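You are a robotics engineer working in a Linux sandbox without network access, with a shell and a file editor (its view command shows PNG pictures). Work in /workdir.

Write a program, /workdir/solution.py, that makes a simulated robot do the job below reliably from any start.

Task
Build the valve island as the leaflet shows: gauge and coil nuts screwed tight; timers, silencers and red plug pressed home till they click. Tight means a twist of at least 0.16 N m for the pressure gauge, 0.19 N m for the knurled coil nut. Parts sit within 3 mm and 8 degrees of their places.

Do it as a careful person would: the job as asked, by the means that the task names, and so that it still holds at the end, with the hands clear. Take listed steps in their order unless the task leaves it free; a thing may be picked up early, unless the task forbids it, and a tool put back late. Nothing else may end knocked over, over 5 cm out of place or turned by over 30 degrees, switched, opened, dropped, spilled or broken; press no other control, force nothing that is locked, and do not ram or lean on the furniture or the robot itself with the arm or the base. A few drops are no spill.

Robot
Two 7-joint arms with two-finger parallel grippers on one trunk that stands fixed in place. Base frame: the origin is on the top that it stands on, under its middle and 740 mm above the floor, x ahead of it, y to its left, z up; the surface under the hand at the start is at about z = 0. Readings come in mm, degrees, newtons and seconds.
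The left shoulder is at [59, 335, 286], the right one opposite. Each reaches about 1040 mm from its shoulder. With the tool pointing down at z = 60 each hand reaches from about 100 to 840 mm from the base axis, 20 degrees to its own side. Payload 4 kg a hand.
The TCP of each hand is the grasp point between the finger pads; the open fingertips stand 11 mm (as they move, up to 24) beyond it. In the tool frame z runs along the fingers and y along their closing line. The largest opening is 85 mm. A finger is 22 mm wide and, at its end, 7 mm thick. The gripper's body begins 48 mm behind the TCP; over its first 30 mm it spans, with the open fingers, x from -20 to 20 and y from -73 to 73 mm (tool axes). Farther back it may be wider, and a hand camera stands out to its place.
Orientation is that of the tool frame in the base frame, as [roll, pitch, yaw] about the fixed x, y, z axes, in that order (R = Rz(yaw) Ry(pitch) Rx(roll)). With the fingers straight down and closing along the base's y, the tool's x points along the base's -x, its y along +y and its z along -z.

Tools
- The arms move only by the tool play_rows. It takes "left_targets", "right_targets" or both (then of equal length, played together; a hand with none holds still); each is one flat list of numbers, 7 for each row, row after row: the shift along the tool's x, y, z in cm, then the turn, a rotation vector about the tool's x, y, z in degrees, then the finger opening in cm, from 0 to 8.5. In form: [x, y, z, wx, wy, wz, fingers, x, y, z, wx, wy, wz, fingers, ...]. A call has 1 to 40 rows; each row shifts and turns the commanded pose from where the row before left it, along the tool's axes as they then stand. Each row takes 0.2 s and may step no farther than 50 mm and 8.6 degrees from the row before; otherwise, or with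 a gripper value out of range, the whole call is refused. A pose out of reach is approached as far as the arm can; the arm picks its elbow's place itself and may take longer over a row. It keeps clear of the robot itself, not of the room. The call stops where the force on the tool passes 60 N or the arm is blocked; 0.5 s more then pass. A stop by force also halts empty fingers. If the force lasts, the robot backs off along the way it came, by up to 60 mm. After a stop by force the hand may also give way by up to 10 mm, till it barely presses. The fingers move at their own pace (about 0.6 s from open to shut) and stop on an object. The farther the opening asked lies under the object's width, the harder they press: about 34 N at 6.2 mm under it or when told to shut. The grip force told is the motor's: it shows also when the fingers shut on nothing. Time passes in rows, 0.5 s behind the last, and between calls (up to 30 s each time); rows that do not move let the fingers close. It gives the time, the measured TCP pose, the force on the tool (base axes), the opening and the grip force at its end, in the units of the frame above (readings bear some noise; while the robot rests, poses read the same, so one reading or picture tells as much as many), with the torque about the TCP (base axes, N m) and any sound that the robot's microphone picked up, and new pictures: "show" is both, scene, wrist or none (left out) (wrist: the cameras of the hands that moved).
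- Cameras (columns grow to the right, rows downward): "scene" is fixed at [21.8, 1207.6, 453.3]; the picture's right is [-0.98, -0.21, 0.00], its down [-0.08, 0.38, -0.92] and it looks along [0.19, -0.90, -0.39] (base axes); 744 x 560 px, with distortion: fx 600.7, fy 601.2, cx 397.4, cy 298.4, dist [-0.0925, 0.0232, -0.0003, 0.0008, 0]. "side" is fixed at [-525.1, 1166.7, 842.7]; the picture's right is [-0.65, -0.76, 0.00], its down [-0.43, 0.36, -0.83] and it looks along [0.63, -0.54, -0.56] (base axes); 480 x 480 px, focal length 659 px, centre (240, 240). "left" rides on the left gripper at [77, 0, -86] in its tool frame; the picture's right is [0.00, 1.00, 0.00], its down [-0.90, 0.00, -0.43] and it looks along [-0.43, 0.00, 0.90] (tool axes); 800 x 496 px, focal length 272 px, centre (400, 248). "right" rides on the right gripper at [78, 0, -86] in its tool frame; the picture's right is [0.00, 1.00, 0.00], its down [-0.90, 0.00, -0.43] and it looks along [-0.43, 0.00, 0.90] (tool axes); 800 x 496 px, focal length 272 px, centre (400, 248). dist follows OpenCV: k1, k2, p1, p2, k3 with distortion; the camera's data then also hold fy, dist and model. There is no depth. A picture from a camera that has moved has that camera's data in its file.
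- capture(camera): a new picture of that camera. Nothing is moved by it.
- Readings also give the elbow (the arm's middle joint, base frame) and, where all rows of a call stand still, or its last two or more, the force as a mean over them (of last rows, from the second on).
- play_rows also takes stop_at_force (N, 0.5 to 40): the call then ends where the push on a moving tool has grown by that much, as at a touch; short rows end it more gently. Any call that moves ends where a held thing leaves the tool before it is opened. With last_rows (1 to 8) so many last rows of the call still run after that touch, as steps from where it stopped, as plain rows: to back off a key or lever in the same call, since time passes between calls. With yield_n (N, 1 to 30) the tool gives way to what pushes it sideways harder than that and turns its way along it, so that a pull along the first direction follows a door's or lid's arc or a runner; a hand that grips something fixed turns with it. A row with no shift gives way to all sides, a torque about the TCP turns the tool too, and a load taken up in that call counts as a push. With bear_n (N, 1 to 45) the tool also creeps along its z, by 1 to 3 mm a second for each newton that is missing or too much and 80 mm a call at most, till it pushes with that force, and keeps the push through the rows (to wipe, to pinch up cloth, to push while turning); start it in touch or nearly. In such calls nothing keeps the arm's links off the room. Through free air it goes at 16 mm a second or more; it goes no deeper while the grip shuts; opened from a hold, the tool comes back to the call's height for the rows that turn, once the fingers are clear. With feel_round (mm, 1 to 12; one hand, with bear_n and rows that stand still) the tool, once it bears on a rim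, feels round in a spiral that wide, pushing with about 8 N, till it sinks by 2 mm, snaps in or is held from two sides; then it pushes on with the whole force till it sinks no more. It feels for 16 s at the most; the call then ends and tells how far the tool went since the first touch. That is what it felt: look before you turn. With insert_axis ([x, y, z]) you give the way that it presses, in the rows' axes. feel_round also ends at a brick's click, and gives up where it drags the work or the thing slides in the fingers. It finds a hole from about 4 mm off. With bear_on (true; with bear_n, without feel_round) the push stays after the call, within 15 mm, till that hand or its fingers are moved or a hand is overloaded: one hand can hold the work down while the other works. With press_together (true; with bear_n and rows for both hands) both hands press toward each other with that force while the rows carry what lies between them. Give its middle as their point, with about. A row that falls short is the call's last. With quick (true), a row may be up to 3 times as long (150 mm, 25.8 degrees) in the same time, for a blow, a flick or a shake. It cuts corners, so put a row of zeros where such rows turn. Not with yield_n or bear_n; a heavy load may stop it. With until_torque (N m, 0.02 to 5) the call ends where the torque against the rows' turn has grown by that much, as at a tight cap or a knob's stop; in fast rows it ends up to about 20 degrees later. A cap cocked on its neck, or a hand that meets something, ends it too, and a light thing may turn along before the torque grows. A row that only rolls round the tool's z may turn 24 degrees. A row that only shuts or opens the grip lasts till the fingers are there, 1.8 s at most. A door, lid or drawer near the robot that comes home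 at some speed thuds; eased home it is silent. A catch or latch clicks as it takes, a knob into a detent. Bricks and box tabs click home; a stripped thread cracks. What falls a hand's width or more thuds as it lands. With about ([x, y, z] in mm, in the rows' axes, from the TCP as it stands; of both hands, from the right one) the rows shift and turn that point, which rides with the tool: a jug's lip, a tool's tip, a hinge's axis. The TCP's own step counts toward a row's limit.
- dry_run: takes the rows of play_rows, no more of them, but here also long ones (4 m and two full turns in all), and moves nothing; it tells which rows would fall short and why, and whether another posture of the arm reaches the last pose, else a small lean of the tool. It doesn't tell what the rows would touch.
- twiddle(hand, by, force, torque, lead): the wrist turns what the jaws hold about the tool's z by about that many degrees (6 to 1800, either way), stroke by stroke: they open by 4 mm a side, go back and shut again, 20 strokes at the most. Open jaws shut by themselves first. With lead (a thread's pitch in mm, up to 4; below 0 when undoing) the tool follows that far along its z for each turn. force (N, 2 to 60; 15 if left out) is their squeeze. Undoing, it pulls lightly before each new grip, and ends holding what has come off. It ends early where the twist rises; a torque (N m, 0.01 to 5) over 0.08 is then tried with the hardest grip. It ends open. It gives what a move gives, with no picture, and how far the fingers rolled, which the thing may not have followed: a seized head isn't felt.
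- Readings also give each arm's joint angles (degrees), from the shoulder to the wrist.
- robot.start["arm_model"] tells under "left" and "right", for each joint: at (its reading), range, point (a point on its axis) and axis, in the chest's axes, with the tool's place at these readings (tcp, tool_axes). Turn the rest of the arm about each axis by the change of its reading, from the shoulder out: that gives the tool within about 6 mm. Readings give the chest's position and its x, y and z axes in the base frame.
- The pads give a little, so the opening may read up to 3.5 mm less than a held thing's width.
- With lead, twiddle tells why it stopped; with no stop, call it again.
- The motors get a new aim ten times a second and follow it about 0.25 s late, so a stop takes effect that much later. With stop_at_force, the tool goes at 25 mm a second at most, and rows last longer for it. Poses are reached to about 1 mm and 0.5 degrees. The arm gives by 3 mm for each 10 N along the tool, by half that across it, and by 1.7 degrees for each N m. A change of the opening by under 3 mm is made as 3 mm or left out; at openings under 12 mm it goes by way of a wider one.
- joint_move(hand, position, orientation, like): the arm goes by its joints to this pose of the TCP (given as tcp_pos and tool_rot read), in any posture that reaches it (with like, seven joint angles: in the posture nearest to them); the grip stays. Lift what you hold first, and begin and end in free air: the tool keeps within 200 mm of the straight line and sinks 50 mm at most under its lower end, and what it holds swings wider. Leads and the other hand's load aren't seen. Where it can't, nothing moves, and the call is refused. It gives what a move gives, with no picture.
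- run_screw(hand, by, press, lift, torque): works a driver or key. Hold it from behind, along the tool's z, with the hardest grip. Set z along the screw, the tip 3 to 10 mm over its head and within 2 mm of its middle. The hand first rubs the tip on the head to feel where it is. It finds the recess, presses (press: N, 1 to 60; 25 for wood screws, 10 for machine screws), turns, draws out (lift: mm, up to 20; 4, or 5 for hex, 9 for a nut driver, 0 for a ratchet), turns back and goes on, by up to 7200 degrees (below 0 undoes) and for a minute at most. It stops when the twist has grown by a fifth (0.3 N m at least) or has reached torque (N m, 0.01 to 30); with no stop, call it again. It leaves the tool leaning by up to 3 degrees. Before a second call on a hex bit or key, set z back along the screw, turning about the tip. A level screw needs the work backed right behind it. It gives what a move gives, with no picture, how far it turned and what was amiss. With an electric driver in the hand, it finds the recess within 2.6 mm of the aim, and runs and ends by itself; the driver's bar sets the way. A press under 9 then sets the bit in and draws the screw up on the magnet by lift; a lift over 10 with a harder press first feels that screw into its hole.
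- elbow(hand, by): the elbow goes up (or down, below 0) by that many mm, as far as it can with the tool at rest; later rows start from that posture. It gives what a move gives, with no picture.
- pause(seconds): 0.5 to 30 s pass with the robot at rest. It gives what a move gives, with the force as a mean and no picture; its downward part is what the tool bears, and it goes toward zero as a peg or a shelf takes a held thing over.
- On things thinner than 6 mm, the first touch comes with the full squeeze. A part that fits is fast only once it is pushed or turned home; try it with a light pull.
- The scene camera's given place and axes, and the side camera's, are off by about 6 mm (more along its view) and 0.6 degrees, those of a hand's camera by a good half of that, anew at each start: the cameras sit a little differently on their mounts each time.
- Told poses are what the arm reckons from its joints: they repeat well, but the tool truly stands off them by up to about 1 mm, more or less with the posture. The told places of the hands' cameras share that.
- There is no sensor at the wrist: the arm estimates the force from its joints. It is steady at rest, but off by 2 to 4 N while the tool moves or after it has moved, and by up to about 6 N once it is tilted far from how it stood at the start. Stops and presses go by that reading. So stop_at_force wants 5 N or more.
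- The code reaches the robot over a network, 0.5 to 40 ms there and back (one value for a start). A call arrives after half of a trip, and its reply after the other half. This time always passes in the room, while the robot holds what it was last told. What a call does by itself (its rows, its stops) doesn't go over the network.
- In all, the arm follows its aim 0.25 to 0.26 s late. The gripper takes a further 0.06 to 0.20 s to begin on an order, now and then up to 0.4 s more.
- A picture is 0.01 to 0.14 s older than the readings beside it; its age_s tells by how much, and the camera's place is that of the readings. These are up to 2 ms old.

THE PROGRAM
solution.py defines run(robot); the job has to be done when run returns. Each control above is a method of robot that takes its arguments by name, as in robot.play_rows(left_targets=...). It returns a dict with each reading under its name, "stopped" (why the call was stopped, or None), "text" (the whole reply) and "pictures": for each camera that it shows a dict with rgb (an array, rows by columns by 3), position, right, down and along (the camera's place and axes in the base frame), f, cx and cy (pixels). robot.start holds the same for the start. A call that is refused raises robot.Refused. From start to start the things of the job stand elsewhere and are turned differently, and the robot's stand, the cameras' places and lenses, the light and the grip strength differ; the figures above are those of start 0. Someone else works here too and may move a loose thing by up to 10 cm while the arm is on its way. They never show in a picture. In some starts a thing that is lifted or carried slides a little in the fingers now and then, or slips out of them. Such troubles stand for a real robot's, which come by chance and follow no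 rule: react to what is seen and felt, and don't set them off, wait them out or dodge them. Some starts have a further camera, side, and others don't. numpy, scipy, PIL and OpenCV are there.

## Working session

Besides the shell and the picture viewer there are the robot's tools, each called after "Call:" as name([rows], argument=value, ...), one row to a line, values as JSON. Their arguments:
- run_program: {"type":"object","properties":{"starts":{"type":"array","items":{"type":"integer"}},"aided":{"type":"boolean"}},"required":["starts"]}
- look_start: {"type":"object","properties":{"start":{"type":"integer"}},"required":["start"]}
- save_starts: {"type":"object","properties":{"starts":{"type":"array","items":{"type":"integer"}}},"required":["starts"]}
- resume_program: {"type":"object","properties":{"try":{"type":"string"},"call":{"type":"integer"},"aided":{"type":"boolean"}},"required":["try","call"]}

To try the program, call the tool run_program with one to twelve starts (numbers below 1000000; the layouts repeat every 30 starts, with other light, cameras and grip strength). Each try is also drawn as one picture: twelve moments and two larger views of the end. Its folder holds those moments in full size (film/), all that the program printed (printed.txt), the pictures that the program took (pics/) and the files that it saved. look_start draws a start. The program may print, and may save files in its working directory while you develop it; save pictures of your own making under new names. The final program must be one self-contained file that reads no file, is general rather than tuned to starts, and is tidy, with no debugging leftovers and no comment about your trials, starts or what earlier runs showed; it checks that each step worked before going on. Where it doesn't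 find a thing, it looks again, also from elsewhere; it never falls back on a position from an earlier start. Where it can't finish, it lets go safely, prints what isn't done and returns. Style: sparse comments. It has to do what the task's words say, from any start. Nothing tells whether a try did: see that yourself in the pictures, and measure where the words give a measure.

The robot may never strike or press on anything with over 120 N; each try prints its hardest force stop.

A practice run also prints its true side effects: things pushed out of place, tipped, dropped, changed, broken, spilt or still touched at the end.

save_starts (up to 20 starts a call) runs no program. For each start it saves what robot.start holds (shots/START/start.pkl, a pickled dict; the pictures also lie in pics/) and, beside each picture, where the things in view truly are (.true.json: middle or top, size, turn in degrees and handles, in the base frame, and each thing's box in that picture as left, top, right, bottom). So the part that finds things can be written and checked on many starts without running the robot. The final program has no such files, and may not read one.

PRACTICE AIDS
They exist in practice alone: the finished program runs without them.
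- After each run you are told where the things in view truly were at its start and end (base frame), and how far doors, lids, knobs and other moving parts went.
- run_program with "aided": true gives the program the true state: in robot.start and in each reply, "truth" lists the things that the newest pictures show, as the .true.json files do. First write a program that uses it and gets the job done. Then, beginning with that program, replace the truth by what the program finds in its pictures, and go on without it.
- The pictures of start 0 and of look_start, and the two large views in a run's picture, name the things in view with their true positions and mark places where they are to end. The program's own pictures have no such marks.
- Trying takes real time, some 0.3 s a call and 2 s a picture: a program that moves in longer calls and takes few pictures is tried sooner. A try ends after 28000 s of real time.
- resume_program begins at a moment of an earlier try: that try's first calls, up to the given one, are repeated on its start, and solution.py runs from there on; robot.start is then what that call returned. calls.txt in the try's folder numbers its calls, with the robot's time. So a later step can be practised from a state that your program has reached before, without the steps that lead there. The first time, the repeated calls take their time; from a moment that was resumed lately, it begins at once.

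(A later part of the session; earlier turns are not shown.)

```bash
cd /workdir && head -c 29000 src/70_job*
```

```text
# ---------------------------------------------------------------- what is known of the bench

class Station:
    """The manifold, what stands round it, the parts that have been found, and the pictures that are still true."""

    def __init__(self):
        self.base, self.fitted, self.loose, self.views = None, [], [], []
        self.pending = None  # A seat on which a part stands that isn't fast yet.

    @property
    def things(self):
        placed = (MANIFOLD, RACK, SURROUNDINGS) if self.base is not None else ()
        return [Thing(TRUNK, frame())] + [Thing(body, self.base) for body in placed] + self.fitted + self.loose

    def hiders(self, but=None):
        return [thing for thing in self.things if thing.body is not SURROUNDINGS and thing is not but]

    def free_seats(self, kind):
        seats = self.base @ kind.seats
        return np.array([seat for seat in seats if all(part.kind is not kind or apart(part.pose, seat)[0] > 10 for part in self.fitted)])

    def coming(self, kind, own=False):
        """What will be fitted before the parts of a kind, and perhaps those too."""
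        return [Thing(other.body, seat) for other in ORDER[:ORDER.index(kind) + own] for seat in self.free_seats(other)]

    def at_hand(self, kind):
        return [part for part in self.loose if part.kind is kind]

    def missing(self, kind):
        return len(kind.seats) - sum(part.kind is kind for part in self.fitted + self.loose)

    def cells(self, step):
        """A grid of points on the bench, the manifold and the rack."""
        xs, ys = (np.arange(*limits, step) for limits in BENCH)
        points = lifted(grid(xs, ys), 0)
        for body in (MANIFOLD, RACK):
            points[body.distance(points + 10 * Z) < 0, 2] = body.bulk[0, 6]
        return apply(self.base, points).reshape(len(xs), len(ys), 3)

    def bench_colour(self, views):
        points = self.cells(20).reshape(-1, 3)
        return np.median(np.vstack([view.image[view.pixels(points[view.sees(points + Z, self.hiders())])] for view in views]), 0)

    def detect(self, least):
        """Adds those missing parts that the pictures show with some least score."""
        cells = self.cells(3)
        points = cells.reshape(-1, 3) + 10 * Z
        ours = SURROUNDINGS.distance(apply(inv(self.base), points)) > 0
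        visible = np.array([view.sees(points, self.hiders()) & ours for view in self.views])
        for kind in filter(self.missing, ORDER):
            masks = visible.reshape(-1, *cells.shape[:2])
            for part, _ in find_parts(kind, self.missing(kind), self.views, self.hiders(), cells, masks, least):
                if all(thing.body.distance(apply(inv(thing.pose), part.middle[None]))[0] > 2 for thing in self.hiders()):
                    note("found", kind.name, part.middle, part.pose, _)
                    self.loose.append(part)
                    near = length(points - part.middle) < 150
                    visible[:, near] &= ~np.array([part.hides(points[near], view.eye, 2) for view in self.views])

    def base_in(self, view, held=()):
        """The manifold's pose as one picture has it, which takes up the arm's own small errors."""
        things = [thing for thing in self.hiders() if thing.body is not MANIFOLD] + list(held)
        base, share = fit(MANIFOLD, self.base, [view], things, (0.6, 0.6, 0.3, 0.02, 0.02, 0.1))
        note("local base", base[:3, 3] - self.base[:3, 3], share)
        return base if share > 0.15 else self.base


# ---------------------------------------------------------------- the job

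class Job:
    def __init__(self, robot):
        self.robot, self.station = robot, Station()
        self.arms = [Arm(robot, side) for side in ("left", "right")]
        self.arm, self.troubles = None, (Setback, robot.Refused, ValueError, IndexError)

    def travel(self, goal):
        self.arm.travel(goal, Relief(self.station.things))

    def park(self, arm):
        goal = arm.above(80 if arm.side == "left" else -30, 340, 400)
        if apart(arm.aim, goal)[0] > 20:
            arm.travel(goal, Relief(self.station.things))

    def use(self, arm):
        if arm is not self.arm:
            self.park(next(other for other in self.arms if other is not arm))
            self.arm = arm
        if self.station.base is not None and not arm.camera.calibrated:
            self.calibrate()

    # ------------------------------------------------------------ looking

    def find_station(self):
        station = self.station
        bases = [find_manifold(View(arm.camera, arm.pose, 85, self.robot.start["pictures"][arm.side]["rgb"])) for arm in self.arms]
        station.base = next((base for base in bases if base is not None), None)
        for number, bearing, reach in ((0, 15, 280), (0, 50, 360), (0, -15, 360), (1, 62, 620), (0, 75, 440), (1, 30, 420)):
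            if station.base is None:
                self.use(self.arms[number])
                self.travel(self.arm.above(bearing, reach, 380))
                station.base = find_manifold(self.arm.look())
        if station.base is None:
            raise Setback("the manifold is nowhere to be seen")
        main, other = sorted(self.arms, key=lambda arm: abs(length((arm.shoulder - station.base[:3, 3])[:2]) - 450))
        main.toll, other.toll = 0, 8
        self.use(main)
        return True

    def viewpoints(self, targets, distances):
        """Poses from which the hand's camera looks at some points: steeply, or else from the side."""
        arm, relief = self.arm, Relief(self.station.things)
        for tilts, farther in (((-15, 0, 20), 0), ((-30, 0, 35, 50), 40), ((-45, -30, 45, 60), 120)):
            poses = []
            for target, distance, turn, tilt in product(targets, distances, range(0, 360, 30), tilts):
                R = rot(Z, turn) @ rot(Y, tilt) @ DOWN
                poses.append(frame(R, target - R @ ((distance + farther) * unit(Z - 0.2 * X) + arm.camera.mount[:3, 3])))
            poses = np.array(poses)
            poses = poses[(arm.strain(poses) < 3) & (off_columns(poses) > 25) & relief.clear(shifted(poses, -10 * Z), arm.cloud)]
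            if len(poses) >= 4:
                return poses
        raise Setback(f"the {arm.side} hand finds no place to look from")

    def look_from(self, poses):
        views, poses = [], list(poses)
        while poses:
            with suppress(Setback):
                self.travel(poses.pop(self.arm.way_to(np.array(poses)).argmin()))
                views.append(self.arm.look())
        return views

    def calibrate(self):
        """Looks at the manifold from all round, to learn where it is and how the camera sits."""
        station, camera = self.station, self.arm.camera
        first = not any(arm.camera.calibrated for arm in self.arms)
        views = []
        for distances, count in (((280,), 4), ((170, 190), 3)):
            poses = self.viewpoints([apply(station.base, TOP * Z)], distances)
            views += self.look_from(poses[spread_out(np.hstack([(poses @ camera.mount)[:, :3, 3], 100 * poses[:, :3, 0]]), count)])
        if len(views) < 4:
            raise Setback(f"the {self.arm.side} hand can't get to look at the manifold")
        camera.white = station.bench_colour(views)
        things = [thing for thing in station.hiders() if thing.body is not MANIFOLD]
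        slack = (10, 10, 0.3, 0.05, 0.05, 2) if first else (1, 1, 0.3, 0.02, 0.02, 0.1)
        fits = [calibrate(camera, views, station.base, things, slack, guess) for guess in grid((-3, 3), (-3, 3), (-10, 0, 10))]
        note("  guesses", np.array([f[2] for f in fits]))
        camera.mount, base, share = max(fits, key=lambda f: f[2])
        note("calibrated", base, np.degrees(base[1, 0]), (inv(camera.told) @ camera.mount)[:3, 3], rotvec((inv(camera.told) @ camera.mount)[:3, :3]), share, camera.white)
        if share < 0.35:
            camera.mount = camera.told
            raise Setback("the pictures of the manifold don't agree")
        camera.calibrated = True
        station.base = base if first else station.base
        station.views += views

    def survey(self, count, near):
        """Looks where the bench has been seen least, and most of all near a point if one is given."""
        station, arm = self.station, self.arm
        points, things = station.cells(25).reshape(-1, 3) + 8 * Z, station.hiders()

        def sharpness(view):
            return view.sees(points, things) * ramp(length(points - view.eye), 550, 180)

        need = np.exp(-2.0 * sum(map(sharpness, station.views), np.zeros(len(points))))
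        targets = apply(station.base, grid((-200, -20, 160), (-200, 0, 190), [0]))
        if near is not None:
            need *= 1 + 30 * ramp(length((points - near)[:, :2]), 190, 90)
            targets = [*targets, near * [1, 1, 0]]
        poses = self.viewpoints(targets, (230, 310))
        gains = np.array([sharpness(View(arm.camera, pose, arm.opening)) for pose in poses])
        chosen = []
        for _ in range(count):
            chosen.append((gains @ need / (1 + 0.02 * arm.way_to(poses))).argmax())
            need *= np.exp(-2.0 * gains[chosen[-1]])
        station.views = station.views[-8:] + self.look_from(poses[chosen])

    def search(self, kinds, near=None):
        """Looks for the missing parts until all are found or enough has been tried."""
        station = self.station
        for attempt in range(4):
            if any(map(station.missing, kinds)):
                self.survey(3, near if attempt < 2 else None)
                station.detect(FAIR if attempt < 3 else FAINT)

    def forget(self, part, why):
        self.station.loose.remove(part)
        raise Setback(f"the {part.kind.name} {why}")

    def confirm(self, part):
        """Measures a loose part again from close by, and which side it rests on."""
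        view, kind = self.arm.look(), part.kind
        pose, score = refit(part, view, self.station.hiders(but=part))
        note("confirm", kind.name, apply(pose, kind.body.middle) - part.middle, apart(pose, part.pose)[1], score)
        if score < FAINT:
            self.station.views = [view]
            self.forget(part, "isn't where it was seen")
        part.pose = min(settled(kind.body, pose) @ kind.twins, key=lambda twin: apart(twin, part.pose)[1])

    def measure_grasp(self, view, things=()):
        """Corrects where the held part sits: about as gripped, slid along the fingers, or swung. Tells whether by much."""
        arm = self.arm
        kind, tool, expected = arm.part.kind, view.tool[:3, :3], view.tool @ inv(arm.grasp)
        was_up = expected[:3, :3] @ arm.part.pose[2, :3]
        level = unit(np.cross(tool[:, 1], was_up))
        axes = np.column_stack([level, tool[:, 1], np.cross(level, tool[:, 1])])
        middle, fits = apply(expected, kind.body.middle), []
        for x in (0, -2.5, 2.5):
            pose, score = judged(kind, shifted(expected, x * level), [view], things, (1, 0.2, 0.4, 0.3, 1, 0.3), axes=axes, doubt=200)
            fits.append((pose, score / (1 + 0.2 * length(apply(pose, kind.body.middle) - middle))))
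        for z in (-3.5, 3.5):
            pose, score = judged(kind, shifted(expected, z * tool[:, 2]), [view], things, (0.6, 0.2, 1, 0.3, 1, 0.3), axes=tool, doubt=200)
            fits.append((pose, score / 1.45))
        poses = turned(expected, tool[:, 1], np.arange(-40, 41, 10), apply(view.tool, 15 * Z))
        shifts = grid(np.arange(-10, 11, 2), [0], np.arange(-10, 11, 2)) @ tool.T
        pose, score = best_pose(kind, poses, shifts, [view], things, (3, 0.2, 3, 0.3, 6, 0.3), axes=tool, doubt=200)
        fits.append((pose, score / 1.75))
        pose, _ = max(fits, key=lambda f: f[1])
        note("in hand", (apply(pose, kind.body.middle) - middle) @ tool, rotvec(pose[:3, :3] @ expected[:3, :3].T) @ tool, 100 * np.array([f[1] for f in fits]), "SLID" * int(np.argmax([f[1] for f in fits]) > 2))
        arm.grasp = inv(pose) @ view.tool
        return max(np.divide(apart(pose, expected), (6, 6))) > 1

    def height_over(self, kind, seat):
        """How far a part stands above its seat, or None if it isn't there from here or from elsewhere."""
        station, views = self.station, [self.arm.look()]
        for again in (True, False):
            local = station.base_in(views[-1], [Thing(kind.body, seat)]) @ inv(station.base) @ seat
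            fits = [judged(kind, shifted(local, z * Z), views[-1:], station.hiders(), (0.3, 0.3, 3, 0.5, 0.5, 1))
                    for z in np.arange(0, min(kind.entry, 14) + 1, 2.5)]
            pose, score = max(fits, key=lambda f: f[1])
            note("height", kind.name, (pose - local)[:3, 3], apart(pose, local)[1], score)
            if score > FAIR:
                return pose[2, 3] - local[2, 3]
            if again:
                points = apply(seat, kind.body.cloud)
                poses = self.viewpoints([points.mean(0)], (170, 230))
                seen = [View(self.arm.camera, pose, self.arm.opening).sees(points, station.hiders()).mean() for pose in poses]
                views += self.look_from(poses[np.argsort(0.01 * self.arm.way_to(poses) - seen)[:1]])

    # ------------------------------------------------------------ handling

    def planner(self, parts, more=()):
        station = self.station
        return Planner(parts, station.free_seats(parts[0].kind), station.base, self.arms, [*station.things, *more])

    def fetch(self, parts):
        """Picks up one of some parts; tells whether it is held in a way that suits its seat."""
        station = self.station
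        for _ in range(3):
            grip = self.planner(parts).pick(self.arm)
            self.use(grip.arm)
            arm, part, grasp = grip.arm, grip.part, inv(grip.part.pose) @ grip.tool
            arm.opening = min(grip.width + grip.play, 85) or 35
            self.travel(shifted(grip.tool, HOVER * Z))
            self.confirm(part)
            tool = part.pose @ grasp
            relief = Relief([thing for thing in station.things if thing is not part])
            if max(np.divide(apart(tool, grip.tool), (12, 12))) < 1 and effort(arm, tool[None], grip.width, relief, grip.play)[0] < NEVER:
                break
        else:
            self.forget(part, "doesn't look the same twice")
        if grip.push is not None:
            arm.set_fingers(0)
        arm.go(shifted(tool, 42 * Z))
        for height in (14, 5, 0):
            if arm.steer(tool[:3, 3] + height * Z, 5, stop_at_force=9):
                break
        station.views = []
        if arm.pose[2, 3] > tool[2, 3] + 2.5:
            arm.failed_poses.append(tool)
            self.forget(part, "can't be reached: the fingers met something")
        if grip.push is not None:
            arm.shift(grip.push, 3, stop_at_force=12)
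            self.forget(part, "was hemmed in, and has been pushed aside")
        arm.set_fingers(0)
        if not -4.5 < arm.reading("grip_width") - grip.width < 3:
            arm.set_fingers(grip.width + grip.play)
            self.forget(part, "isn't between the fingers")
        station.loose.remove(part)
        arm.part, arm.width = part, grip.width
        arm.grasp = grasp @ frame(p=(inv(tool) @ arm.pose)[:3, 3] * [1, 0, 1])
        return grip.fitting

    def carry(self, to_seat):
        """Brings the held part over a seat or a free spot; gives the pose it is to get there, and whether that is a seat."""
        arm, station = self.arm, self.station
        for _ in range(3):
            goal, seated = self.planner([arm.part], station.coming(arm.part.kind)).put(arm, to_seat)
            self.travel(shifted(goal @ arm.grasp, (arm.part.kind.entry + 12 if seated else 45) * Z))
            view = arm.look()
            if not self.measure_grasp(view):
                break
            to_seat = False
        if seated:
            goal = station.base_in(view, [Thing(arm.part.body, arm.carried)]) @ inv(station.base) @ goal
        arm.go(frame((goal @ arm.grasp)[:3, :3], arm.aim[:3, 3]))
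        return goal, seated

    def put_down(self, goal):
        arm, part = self.arm, self.arm.part
        for height, step in ((25, 45), (6, 5), (-1.5, 1.5)):
            if arm.steer(goal[:3, 3] + height * Z, step, stop_at_force=6 if height < 0 else 9):
                break
        part.pose = settled(part.body, shifted(arm.carried, (goal - arm.carried)[2, 3] * Z))
        blocked = arm.carried[2, 3] > goal[2, 3] + 8
        if blocked:
            raise Setback(f"something is in the way of the {part.kind.name}")
        arm.release()
        self.station.loose.append(part)
        arm.shift(HOVER * Z)

    def enter(self, seat):
        """Sets the held part's tip into what takes it, feeling round if it lands on the rim."""
        arm, kind = self.arm, self.arm.part.kind
        mouth = seat[:3, 3] + kind.entry * Z
        for height in (6, 2.5):
            arm.steer(mouth + height * Z, 3, stop_at_force=8)
        for radius in (0, 0, 0, 2, 3, 4):
            if radius:
                arm.feel(radius, 9)
            else:
                arm.steer(mouth - (kind.lead + 3) * Z, 1.2 if kind.lead < 10 else 2.5, stop_at_force=6)
            note("enter", (arm.carried[:3, 3] - mouth), "felt" * bool(radius))
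            if radius and kind.clicks and self.measure_grasp(arm.look(), self.station.hiders()):
                break
            if mouth[2] - arm.carried[2, 3] > kind.lead:
                return
        arm.steer(mouth + 12 * Z)
        raise Setback(f"the {kind.name} doesn't find its way in")

    def push(self, depth, force):
        """Pushes straight down by a depth, and on up to a force; then eases off."""
        arm = self.arm
        if not arm.go(shifted(arm.pose, -(depth + GIVE * force) * Z), 1.3, stop_at_force=force):
            arm.go(arm.pose)

    def press_home(self, kind, seat, height):
        """Presses on a part's top with the shut fingers."""
        arm, tools = self.arm, touches(seat[:3, 3] + kind.body.extent(Z) * Z)
        cost = effort(arm, shifted(tools, 2 * Z), 0, Relief(self.station.things), 0) + 0.4 * arm.way_to(tools)
        if cost.min() >= NEVER:
            raise Setback(f"there is no room to press the {kind.name}")
        tool, arm.opening = tools[cost.argmin()], 0
        self.travel(shifted(tool, (height + 25) * Z))
        for above in (10, 4):
            arm.steer(tool[:3, 3] + (height + above) * Z, 4, stop_at_force=9)
        self.push(height + 5, 36)
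        arm.shift(HOVER * Z)

    def strokes(self, tools, width, centre):
        """The best of some poses to begin a clockwise stroke from, and how far it may go."""
        turns = np.arange(0, 301, 15)
        poses = turned(tools[:, None], Z, -turns, centre)
        cost, rolls = effort(self.arm, poses, width, Relief(self.station.things)), self.arm.joints(poses)[..., 5]
        room = np.cumprod((cost < min(cost.min() + 14, NEVER)) & (abs(np.diff(rolls, prepend=rolls[:, :1])) < 45), 1)
        merit = room.sum(1) / (1 + lean(tools) / 15) - (cost * room).sum(1) / np.maximum(room.sum(1), 1) / 4
        return tools[merit.argmax()], turns[max(room[merit.argmax()].sum() - 1, 0)]

    def twist(self, degrees, step, pitch, centre):
        """Shuts the fingers and turns them clockwise; gives how far, and whether the torque ended it."""
        arm, self.arm.opening = self.arm, 0
        angles = np.linspace(0, degrees, int(np.ceil(degrees / step)) + 1)
        poses = shifted(turned(arm.aim, Z, -angles, centre), np.outer(-angles / 360 * pitch, Z))
        stopped = arm.play(poses, until_torque=0.35, quick=bool(step > 8.5))
        return angles[apart(poses, arm.pose)[1].argmin()], bool(stopped)

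    def screw_home(self, kind, seat, left):
        """Screws a part down till it stops the hand again and again, or the fingers slip round it.

        Tells whether it stopped where its thread should end.
        """
        arm, pitch, centre = self.arm, kind.thread[0], seat[:3, 3]
        width, axial = kind.widths[0], kind.grasps[kind.grasps[:, 2, 2] < -0.85]
        start, room = self.strokes((shifted(seat, Z) @ kind.twins[:, None] @ axial).reshape(-1, 4, 4), width, centre)
        if room < 45:
            raise Setback(f"there is no room to turn the {kind.name}")
        arc, stops, misses, arm.opening = turned(start, Z, -np.arange(0, room + 1, 5), centre), 0, 0, width + 10
        if arm.aim[2, 3] > start[2, 3] + 15 or apart(arm.aim, arc)[1].min() > 6:
            arm.travel(shifted(start, 35 * Z), Relief(self.station.things + [Thing(kind.body, shifted(seat, kind.entry * Z))]))
            arm.go(start, 5, stop_at_force=12)
        while stops < (3 if left < 300 else 6) and left > -600 and misses < 2:
            arm.play([arm.aim, *arc[:apart(arc, arm.aim)[1].argmin() + 1][::4][::-1]], quick=True)
            if apart(arm.pose, start)[0] > 1.5:
                arm.aim = arm.pose
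                arm.go(start)
            fast = not stops and (kind is NUT or left > room + 250)
            turned_by, stopped = self.twist(room if not stops else min(room, 120), 24 if fast else 7.5, pitch, centre)
            held = abs(arm.reading("grip_width") - width) < 4
            left, stops = left - turned_by * held, (stops * (turned_by < 45) + 1) * stopped * held
            misses, arm.opening = (misses + 1) * (not held), width + 10
            note("stroke", turned_by, stopped, left, arm.reading("wrist_torque"), arm.reading("finger_force"), "MISS" * misses)
            if misses:
                arm.set_fingers(width + 10)
        arm.set_fingers(width + 10)
        if misses:
            self.station.pending = None
            raise Setback(f"the {kind.name} didn't stay on its seat")
        return stops == 3

    def mount(self, seat):
        """Sets the held part on its seat and lets go; gives the degrees that it still has to be turned."""
        arm, kind = self.arm, self.arm.part.kind
        self.enter(seat)
        arm.clicked, left = False, kind.thread and kind.thread[1]
        if kind.thread:
            room = min(self.strokes(arm.aim[None], arm.width, seat[:3, 3])[1], 300 / (1 + lean(arm.aim) / 20))
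            left -= self.twist(room, 8, kind.thread[0], seat[:3, 3])[0]
        elif kind.short:
            arm.steer(seat[:3, 3] + kind.short * Z, 1.3, stop_at_force=8)
        elif kind.clicks:
            self.push(arm.carried[2, 3] - seat[2, 3], 28)
            if not arm.clicked and arm.carried[2, 3] > seat[2, 3] + 4:
                arm.feel(3, 25)
            if not arm.clicked and arm.carried[2, 3] > seat[2, 3] + kind.entry - 2.5:
                arm.shift(15 * Z)
                raise Setback(f"the {kind.name} doesn't go in")
        note("let go at", arm.carried[2, 3] - seat[2, 3], arm.clicked)
        arm.release()
        return left

    def fasten(self, kind, seat, left):
        """Screws or presses home a part that stands on its seat; where no stop or click tells of that, it looks."""
        arm, station = self.arm, self.station
        station.pending = seat
        for attempt in range(4):
            home = self.screw_home(kind, seat, left) if kind.thread else arm.clicked or not kind.clicks
            if arm.aim[2, 3] < seat[2, 3] + kind.body.extent(Z) + 35:
                arm.shift(HOVER * Z)
            height = 0 if home else self.height_over(kind, seat)
            if height is None:
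                station.pending = None
                raise Setback(f"the {kind.name} didn't stay on its seat")
            if home or height < 2 and (kind.thread or attempt > 1):
                station.fitted.append(Thing(kind.body, seat, kind))
                station.pending, arm.failed_poses = None, []
                return
            if kind.thread:
                left = height / kind.thread[0] * 360
            else:
                self.press_home(kind, seat, height)
        raise Setback(f"the {kind.name} doesn't go home")

    def advance(self, kind):
        """Brings a part of a kind to its seat, or a step nearer; tells whether all of the kind are fitted."""
        station = self.station
        if station.pending is None:
            self.search([kind], self.arm.pose[:3, 3])
        if station.pending is None and station.at_hand(kind):
            strays = [part for part in station.at_hand(kind) if part.middle[2] > TOP]
            goal, seated = self.carry(self.fetch(strays[:1] or station.at_hand(kind)))
            if seated:
                self.fasten(kind, goal, self.mount(goal))
            else:
                self.put_down(goal)
        else:
            taken = (seat for seat in station.free_seats(kind) if self.height_over(kind, seat) is not None)
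            seat = next(taken, None) if station.pending is None else station.pending
            if seat is None:
                raise Setback(f"no {kind.name} is to be seen")
            self.arm.clicked = False
            self.fasten(kind, seat, kind.thread and kind.thread[1])
        return not len(station.free_seats(kind))

    def make_way(self):
        """Moves off a part that the growing island would hem in; tells whether there is none left."""
        station = self.station
        self.search(ORDER)
        for part in station.loose:
            near = MANIFOLD.distance(apply(inv(station.base), part.middle[None]))[0] < 40
            if near and hemmed_in(part, self.arms, station.things, station.coming(part.kind, own=True)):
                self.fetch([part])
                self.put_down(self.carry(False)[0])
                return False
        return True

    def get_clear(self):
        """Puts down what the hand holds, and lifts it out of the work."""
        arm = self.arm
        if arm and arm.part:
            self.put_down(self.carry(False)[0])
        elif arm and arm.aim[2, 3] < 125:
            arm.shift(HOVER * Z)

    def persist(self, step, tries):
        """Repeats a step until it tells that it is done; tells whether that came about."""
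        for _ in range(tries):
            note("checkpoint", self)
            try:
                if self.arm and self.arm.part:
                    self.get_clear()
                if step():
                    return True
            except self.troubles as trouble:
                note("trouble", __import__("traceback").format_exc() if not isinstance(trouble, Setback) else "")
                print(f"Trying again: {trouble}.")
                with suppress(*self.troubles):
                    self.get_clear()
        return False

    def build(self):
        if self.persist(self.find_station, 3):
            self.persist(self.make_way, 5)
            for kind in ORDER:
                if not self.persist(partial(self.advance, kind), 9 + 4 * len(kind.seats)):
                    break

    def finish(self):
        """Takes both hands clear, and says what isn't done."""
        for arm in self.arms:
            with suppress(*self.troubles):
                if arm.part:
                    arm.shift(-arm.aim[2, 3] * Z, 5, stop_at_force=6)
                    arm.release()
                self.park(arm)
        for kind in ORDER:
            count = len(kind.seats) - sum(part.kind is kind for part in self.station.fitted)
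            if count:
                print(f"Not done: {count} of {len(kind.seats)}, {kind.name}.")


def run(robot):
    job = Job(robot)
    note("begin", job)
    try:
        job.build()
    finally:
        job.finish()
```

```bash
cd /workdir && tail -c +29001 src/70_job*; cat w/devtail.py
```

```text
# ---- development aids
import pickle, time, os, traceback
LOG = open('log.txt', 'w'); CALLS = [0]; NVIEW = [0]; STATE = {}
def fmt(a):
    if isinstance(a, np.ndarray) and a.shape == (4, 4): return '<%s z%s x%s>' % (a[:3, 3].round(1).tolist(), a[:3, 2].round(2).tolist(), a[:3, 0].round(2).tolist())
    if isinstance(a, np.ndarray): return str(a.astype(float).round(2).tolist()).replace(' ', '')
    if isinstance(a, float): return '%.2f' % a
    return str(a)
def log(*a): print(*map(fmt, a), file=LOG, flush=True)
def dump(job):
    s = job.station
    return dict(base=s.base, cams=[(a.camera.told, a.camera.mount, a.camera.white, a.camera.calibrated) for a in job.arms], arm=job.arm and job.arms.index(job.arm),
                parts=[[(ORDER0.index(p.kind), p.pose) for p in l if p.kind] for l in (s.fitted, s.loose)], aims=[(a.aim, a.opening) for a in job.arms])
ORDER0 = ORDER
def note(tag, *a, quiet=False):
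    if tag == 'played':
        arm, some, opt = a; l = arm.last
        extra = [x[:200] if not x.startswith('stopped in') else 'STOP ' + x.split('): ')[-1][:36] for x in l['text'].split('\n') if not x.startswith(('left', 'right', 'chest', 't:', 'truth'))]
        log('   . %d t%.0f %s n%d' % (CALLS[0], l['t'], arm.side[0], len(some)), arm.pose[:3, 3].round(1), 'e', (arm.pose - some[-1])[:3, 3].round(1), '%.1f' % apart(arm.pose, some[-1])[1], 'F', np.array(arm.reading('force')), 'Tz', arm.reading('wrist_torque')[2], 'w', arm.reading('grip_width'), 'q', str(np.round(arm.reading('joint angles')).astype(int).tolist()).replace(' ', ''), *extra)
    elif tag == 'looked':
        arm, view, pic = a; NVIEW[0] += 1
        ok, png = cv2.imencode('.png', pic['rgb'])
        pickle.dump(dict(pic={k: v for k, v in pic.items() if k != 'rgb'}, png=png, tool=view.tool, width=view.opening, side=arm.side, state=dump(STATE['job']), truth=STATE.get('truth'),
                         held=arm.part and (ORDER0.index(arm.part.kind), arm.grasp)), open('view%03d.pkl' % NVIEW[0], 'wb'))
        log('view', NVIEW[0], view.tool, rotvec((told_pose(pic) @ inv(arm.camera.told))[:3, :3] @ view.tool[:3, :3].T), (told_pose(pic) @ inv(arm.camera.told) - view.tool)[:3, 3])
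        if arm.part and STATE.get('truth'):
            m = apply(arm.carried, arm.part.body.middle); o = min(STATE['truth'], key=lambda o: length(m - o['centre']))
            log('   truth in hand', np.array(o['centre']) - m, o['yaw'], o['tilt'])
    elif tag == 'checkpoint':
        if STATE.get('cp') == CALLS[0]: return
        STATE['cp'] = CALLS[0]; pickle.dump(dump(a[0]), open('state%d.pkl' % CALLS[0], 'wb')); log('== checkpoint', CALLS[0], 'fitted', len(a[0].station.fitted), 'cpu', round(time.process_time() - STATE['cpu']))
    elif tag == 'begin':
        job = STATE['job'] = a[0]
        if RESUME:
            d = pickle.load(open('/workdir/runs/%s/state%d.pkl' % RESUME, 'rb')); s = job.station; s.base = d['base']; CALLS[0] = RESUME[1]
            for arm, c, m in zip(job.arms, d['cams'], d['aims']): arm.camera.told, arm.camera.mount, arm.camera.white, arm.camera.calibrated = c; arm.aim, arm.opening = m
            s.fitted, s.loose = ([Thing(ORDER0[k].body, p, ORDER0[k]) for k, p in l] for l in d['parts'])
            job.arm = job.arms[d['arm']]
            main, other = sorted(job.arms, key=lambda arm: abs(length((arm.shoulder - s.base[:3, 3])[:2]) - 450)); other.toll = 8
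            job.find_station = lambda: True
            if s.fitted: job.make_way = lambda: True
            adv = job.advance; job.advance = lambda kind: not len(s.free_seats(kind)) or adv(kind)
    else: log(('   ' if quiet else '') + tag, *a)
class Counted:
    def __init__(s, robot):
        s.robot = robot; s.start = robot.start; s.Refused = robot.Refused
        if RESUME: s.start = dict(robot.start, pictures=pickle.load(open('/workdir/shots/0/start.pkl', 'rb'))['pictures'])
    def __getattr__(s, name):
        def call(**k):
            r = getattr(s.robot, name)(**k); CALLS[0] += 1
            if name == 'capture': STATE['truth'] = r.get('truth')
            return r
        return call
_print = print
def print(*a, **k):
    _print(*a, **k)
    if 'file' not in k:
        _print('!!', *a, file=LOG, flush=True); STATE['said'] = STATE.get('said', 0) + 1
        if STATE['said'] == MAXFAIL and 'Not done' not in a[0]: raise Enough()
class Enough(BaseException): pass
MAXFAIL = 4
_run = run
RESUME = None
def run(robot):
    STATE['cpu'] = time.process_time()
    try: _run(Counted(robot))
    except Enough: pass
    except Exception: log(traceback.format_exc()); raise
```

```bash
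cd /workdir && cp -r src w/src_024 && free -m && df -h /workdir | tail -1
```

```text
               total        used        free      shared  buff/cache   available
Mem:            3984         343        3265          13         603        3641
Swap:              0           0           0
/dev/vda        252G  4.6G   77G   6% /
```

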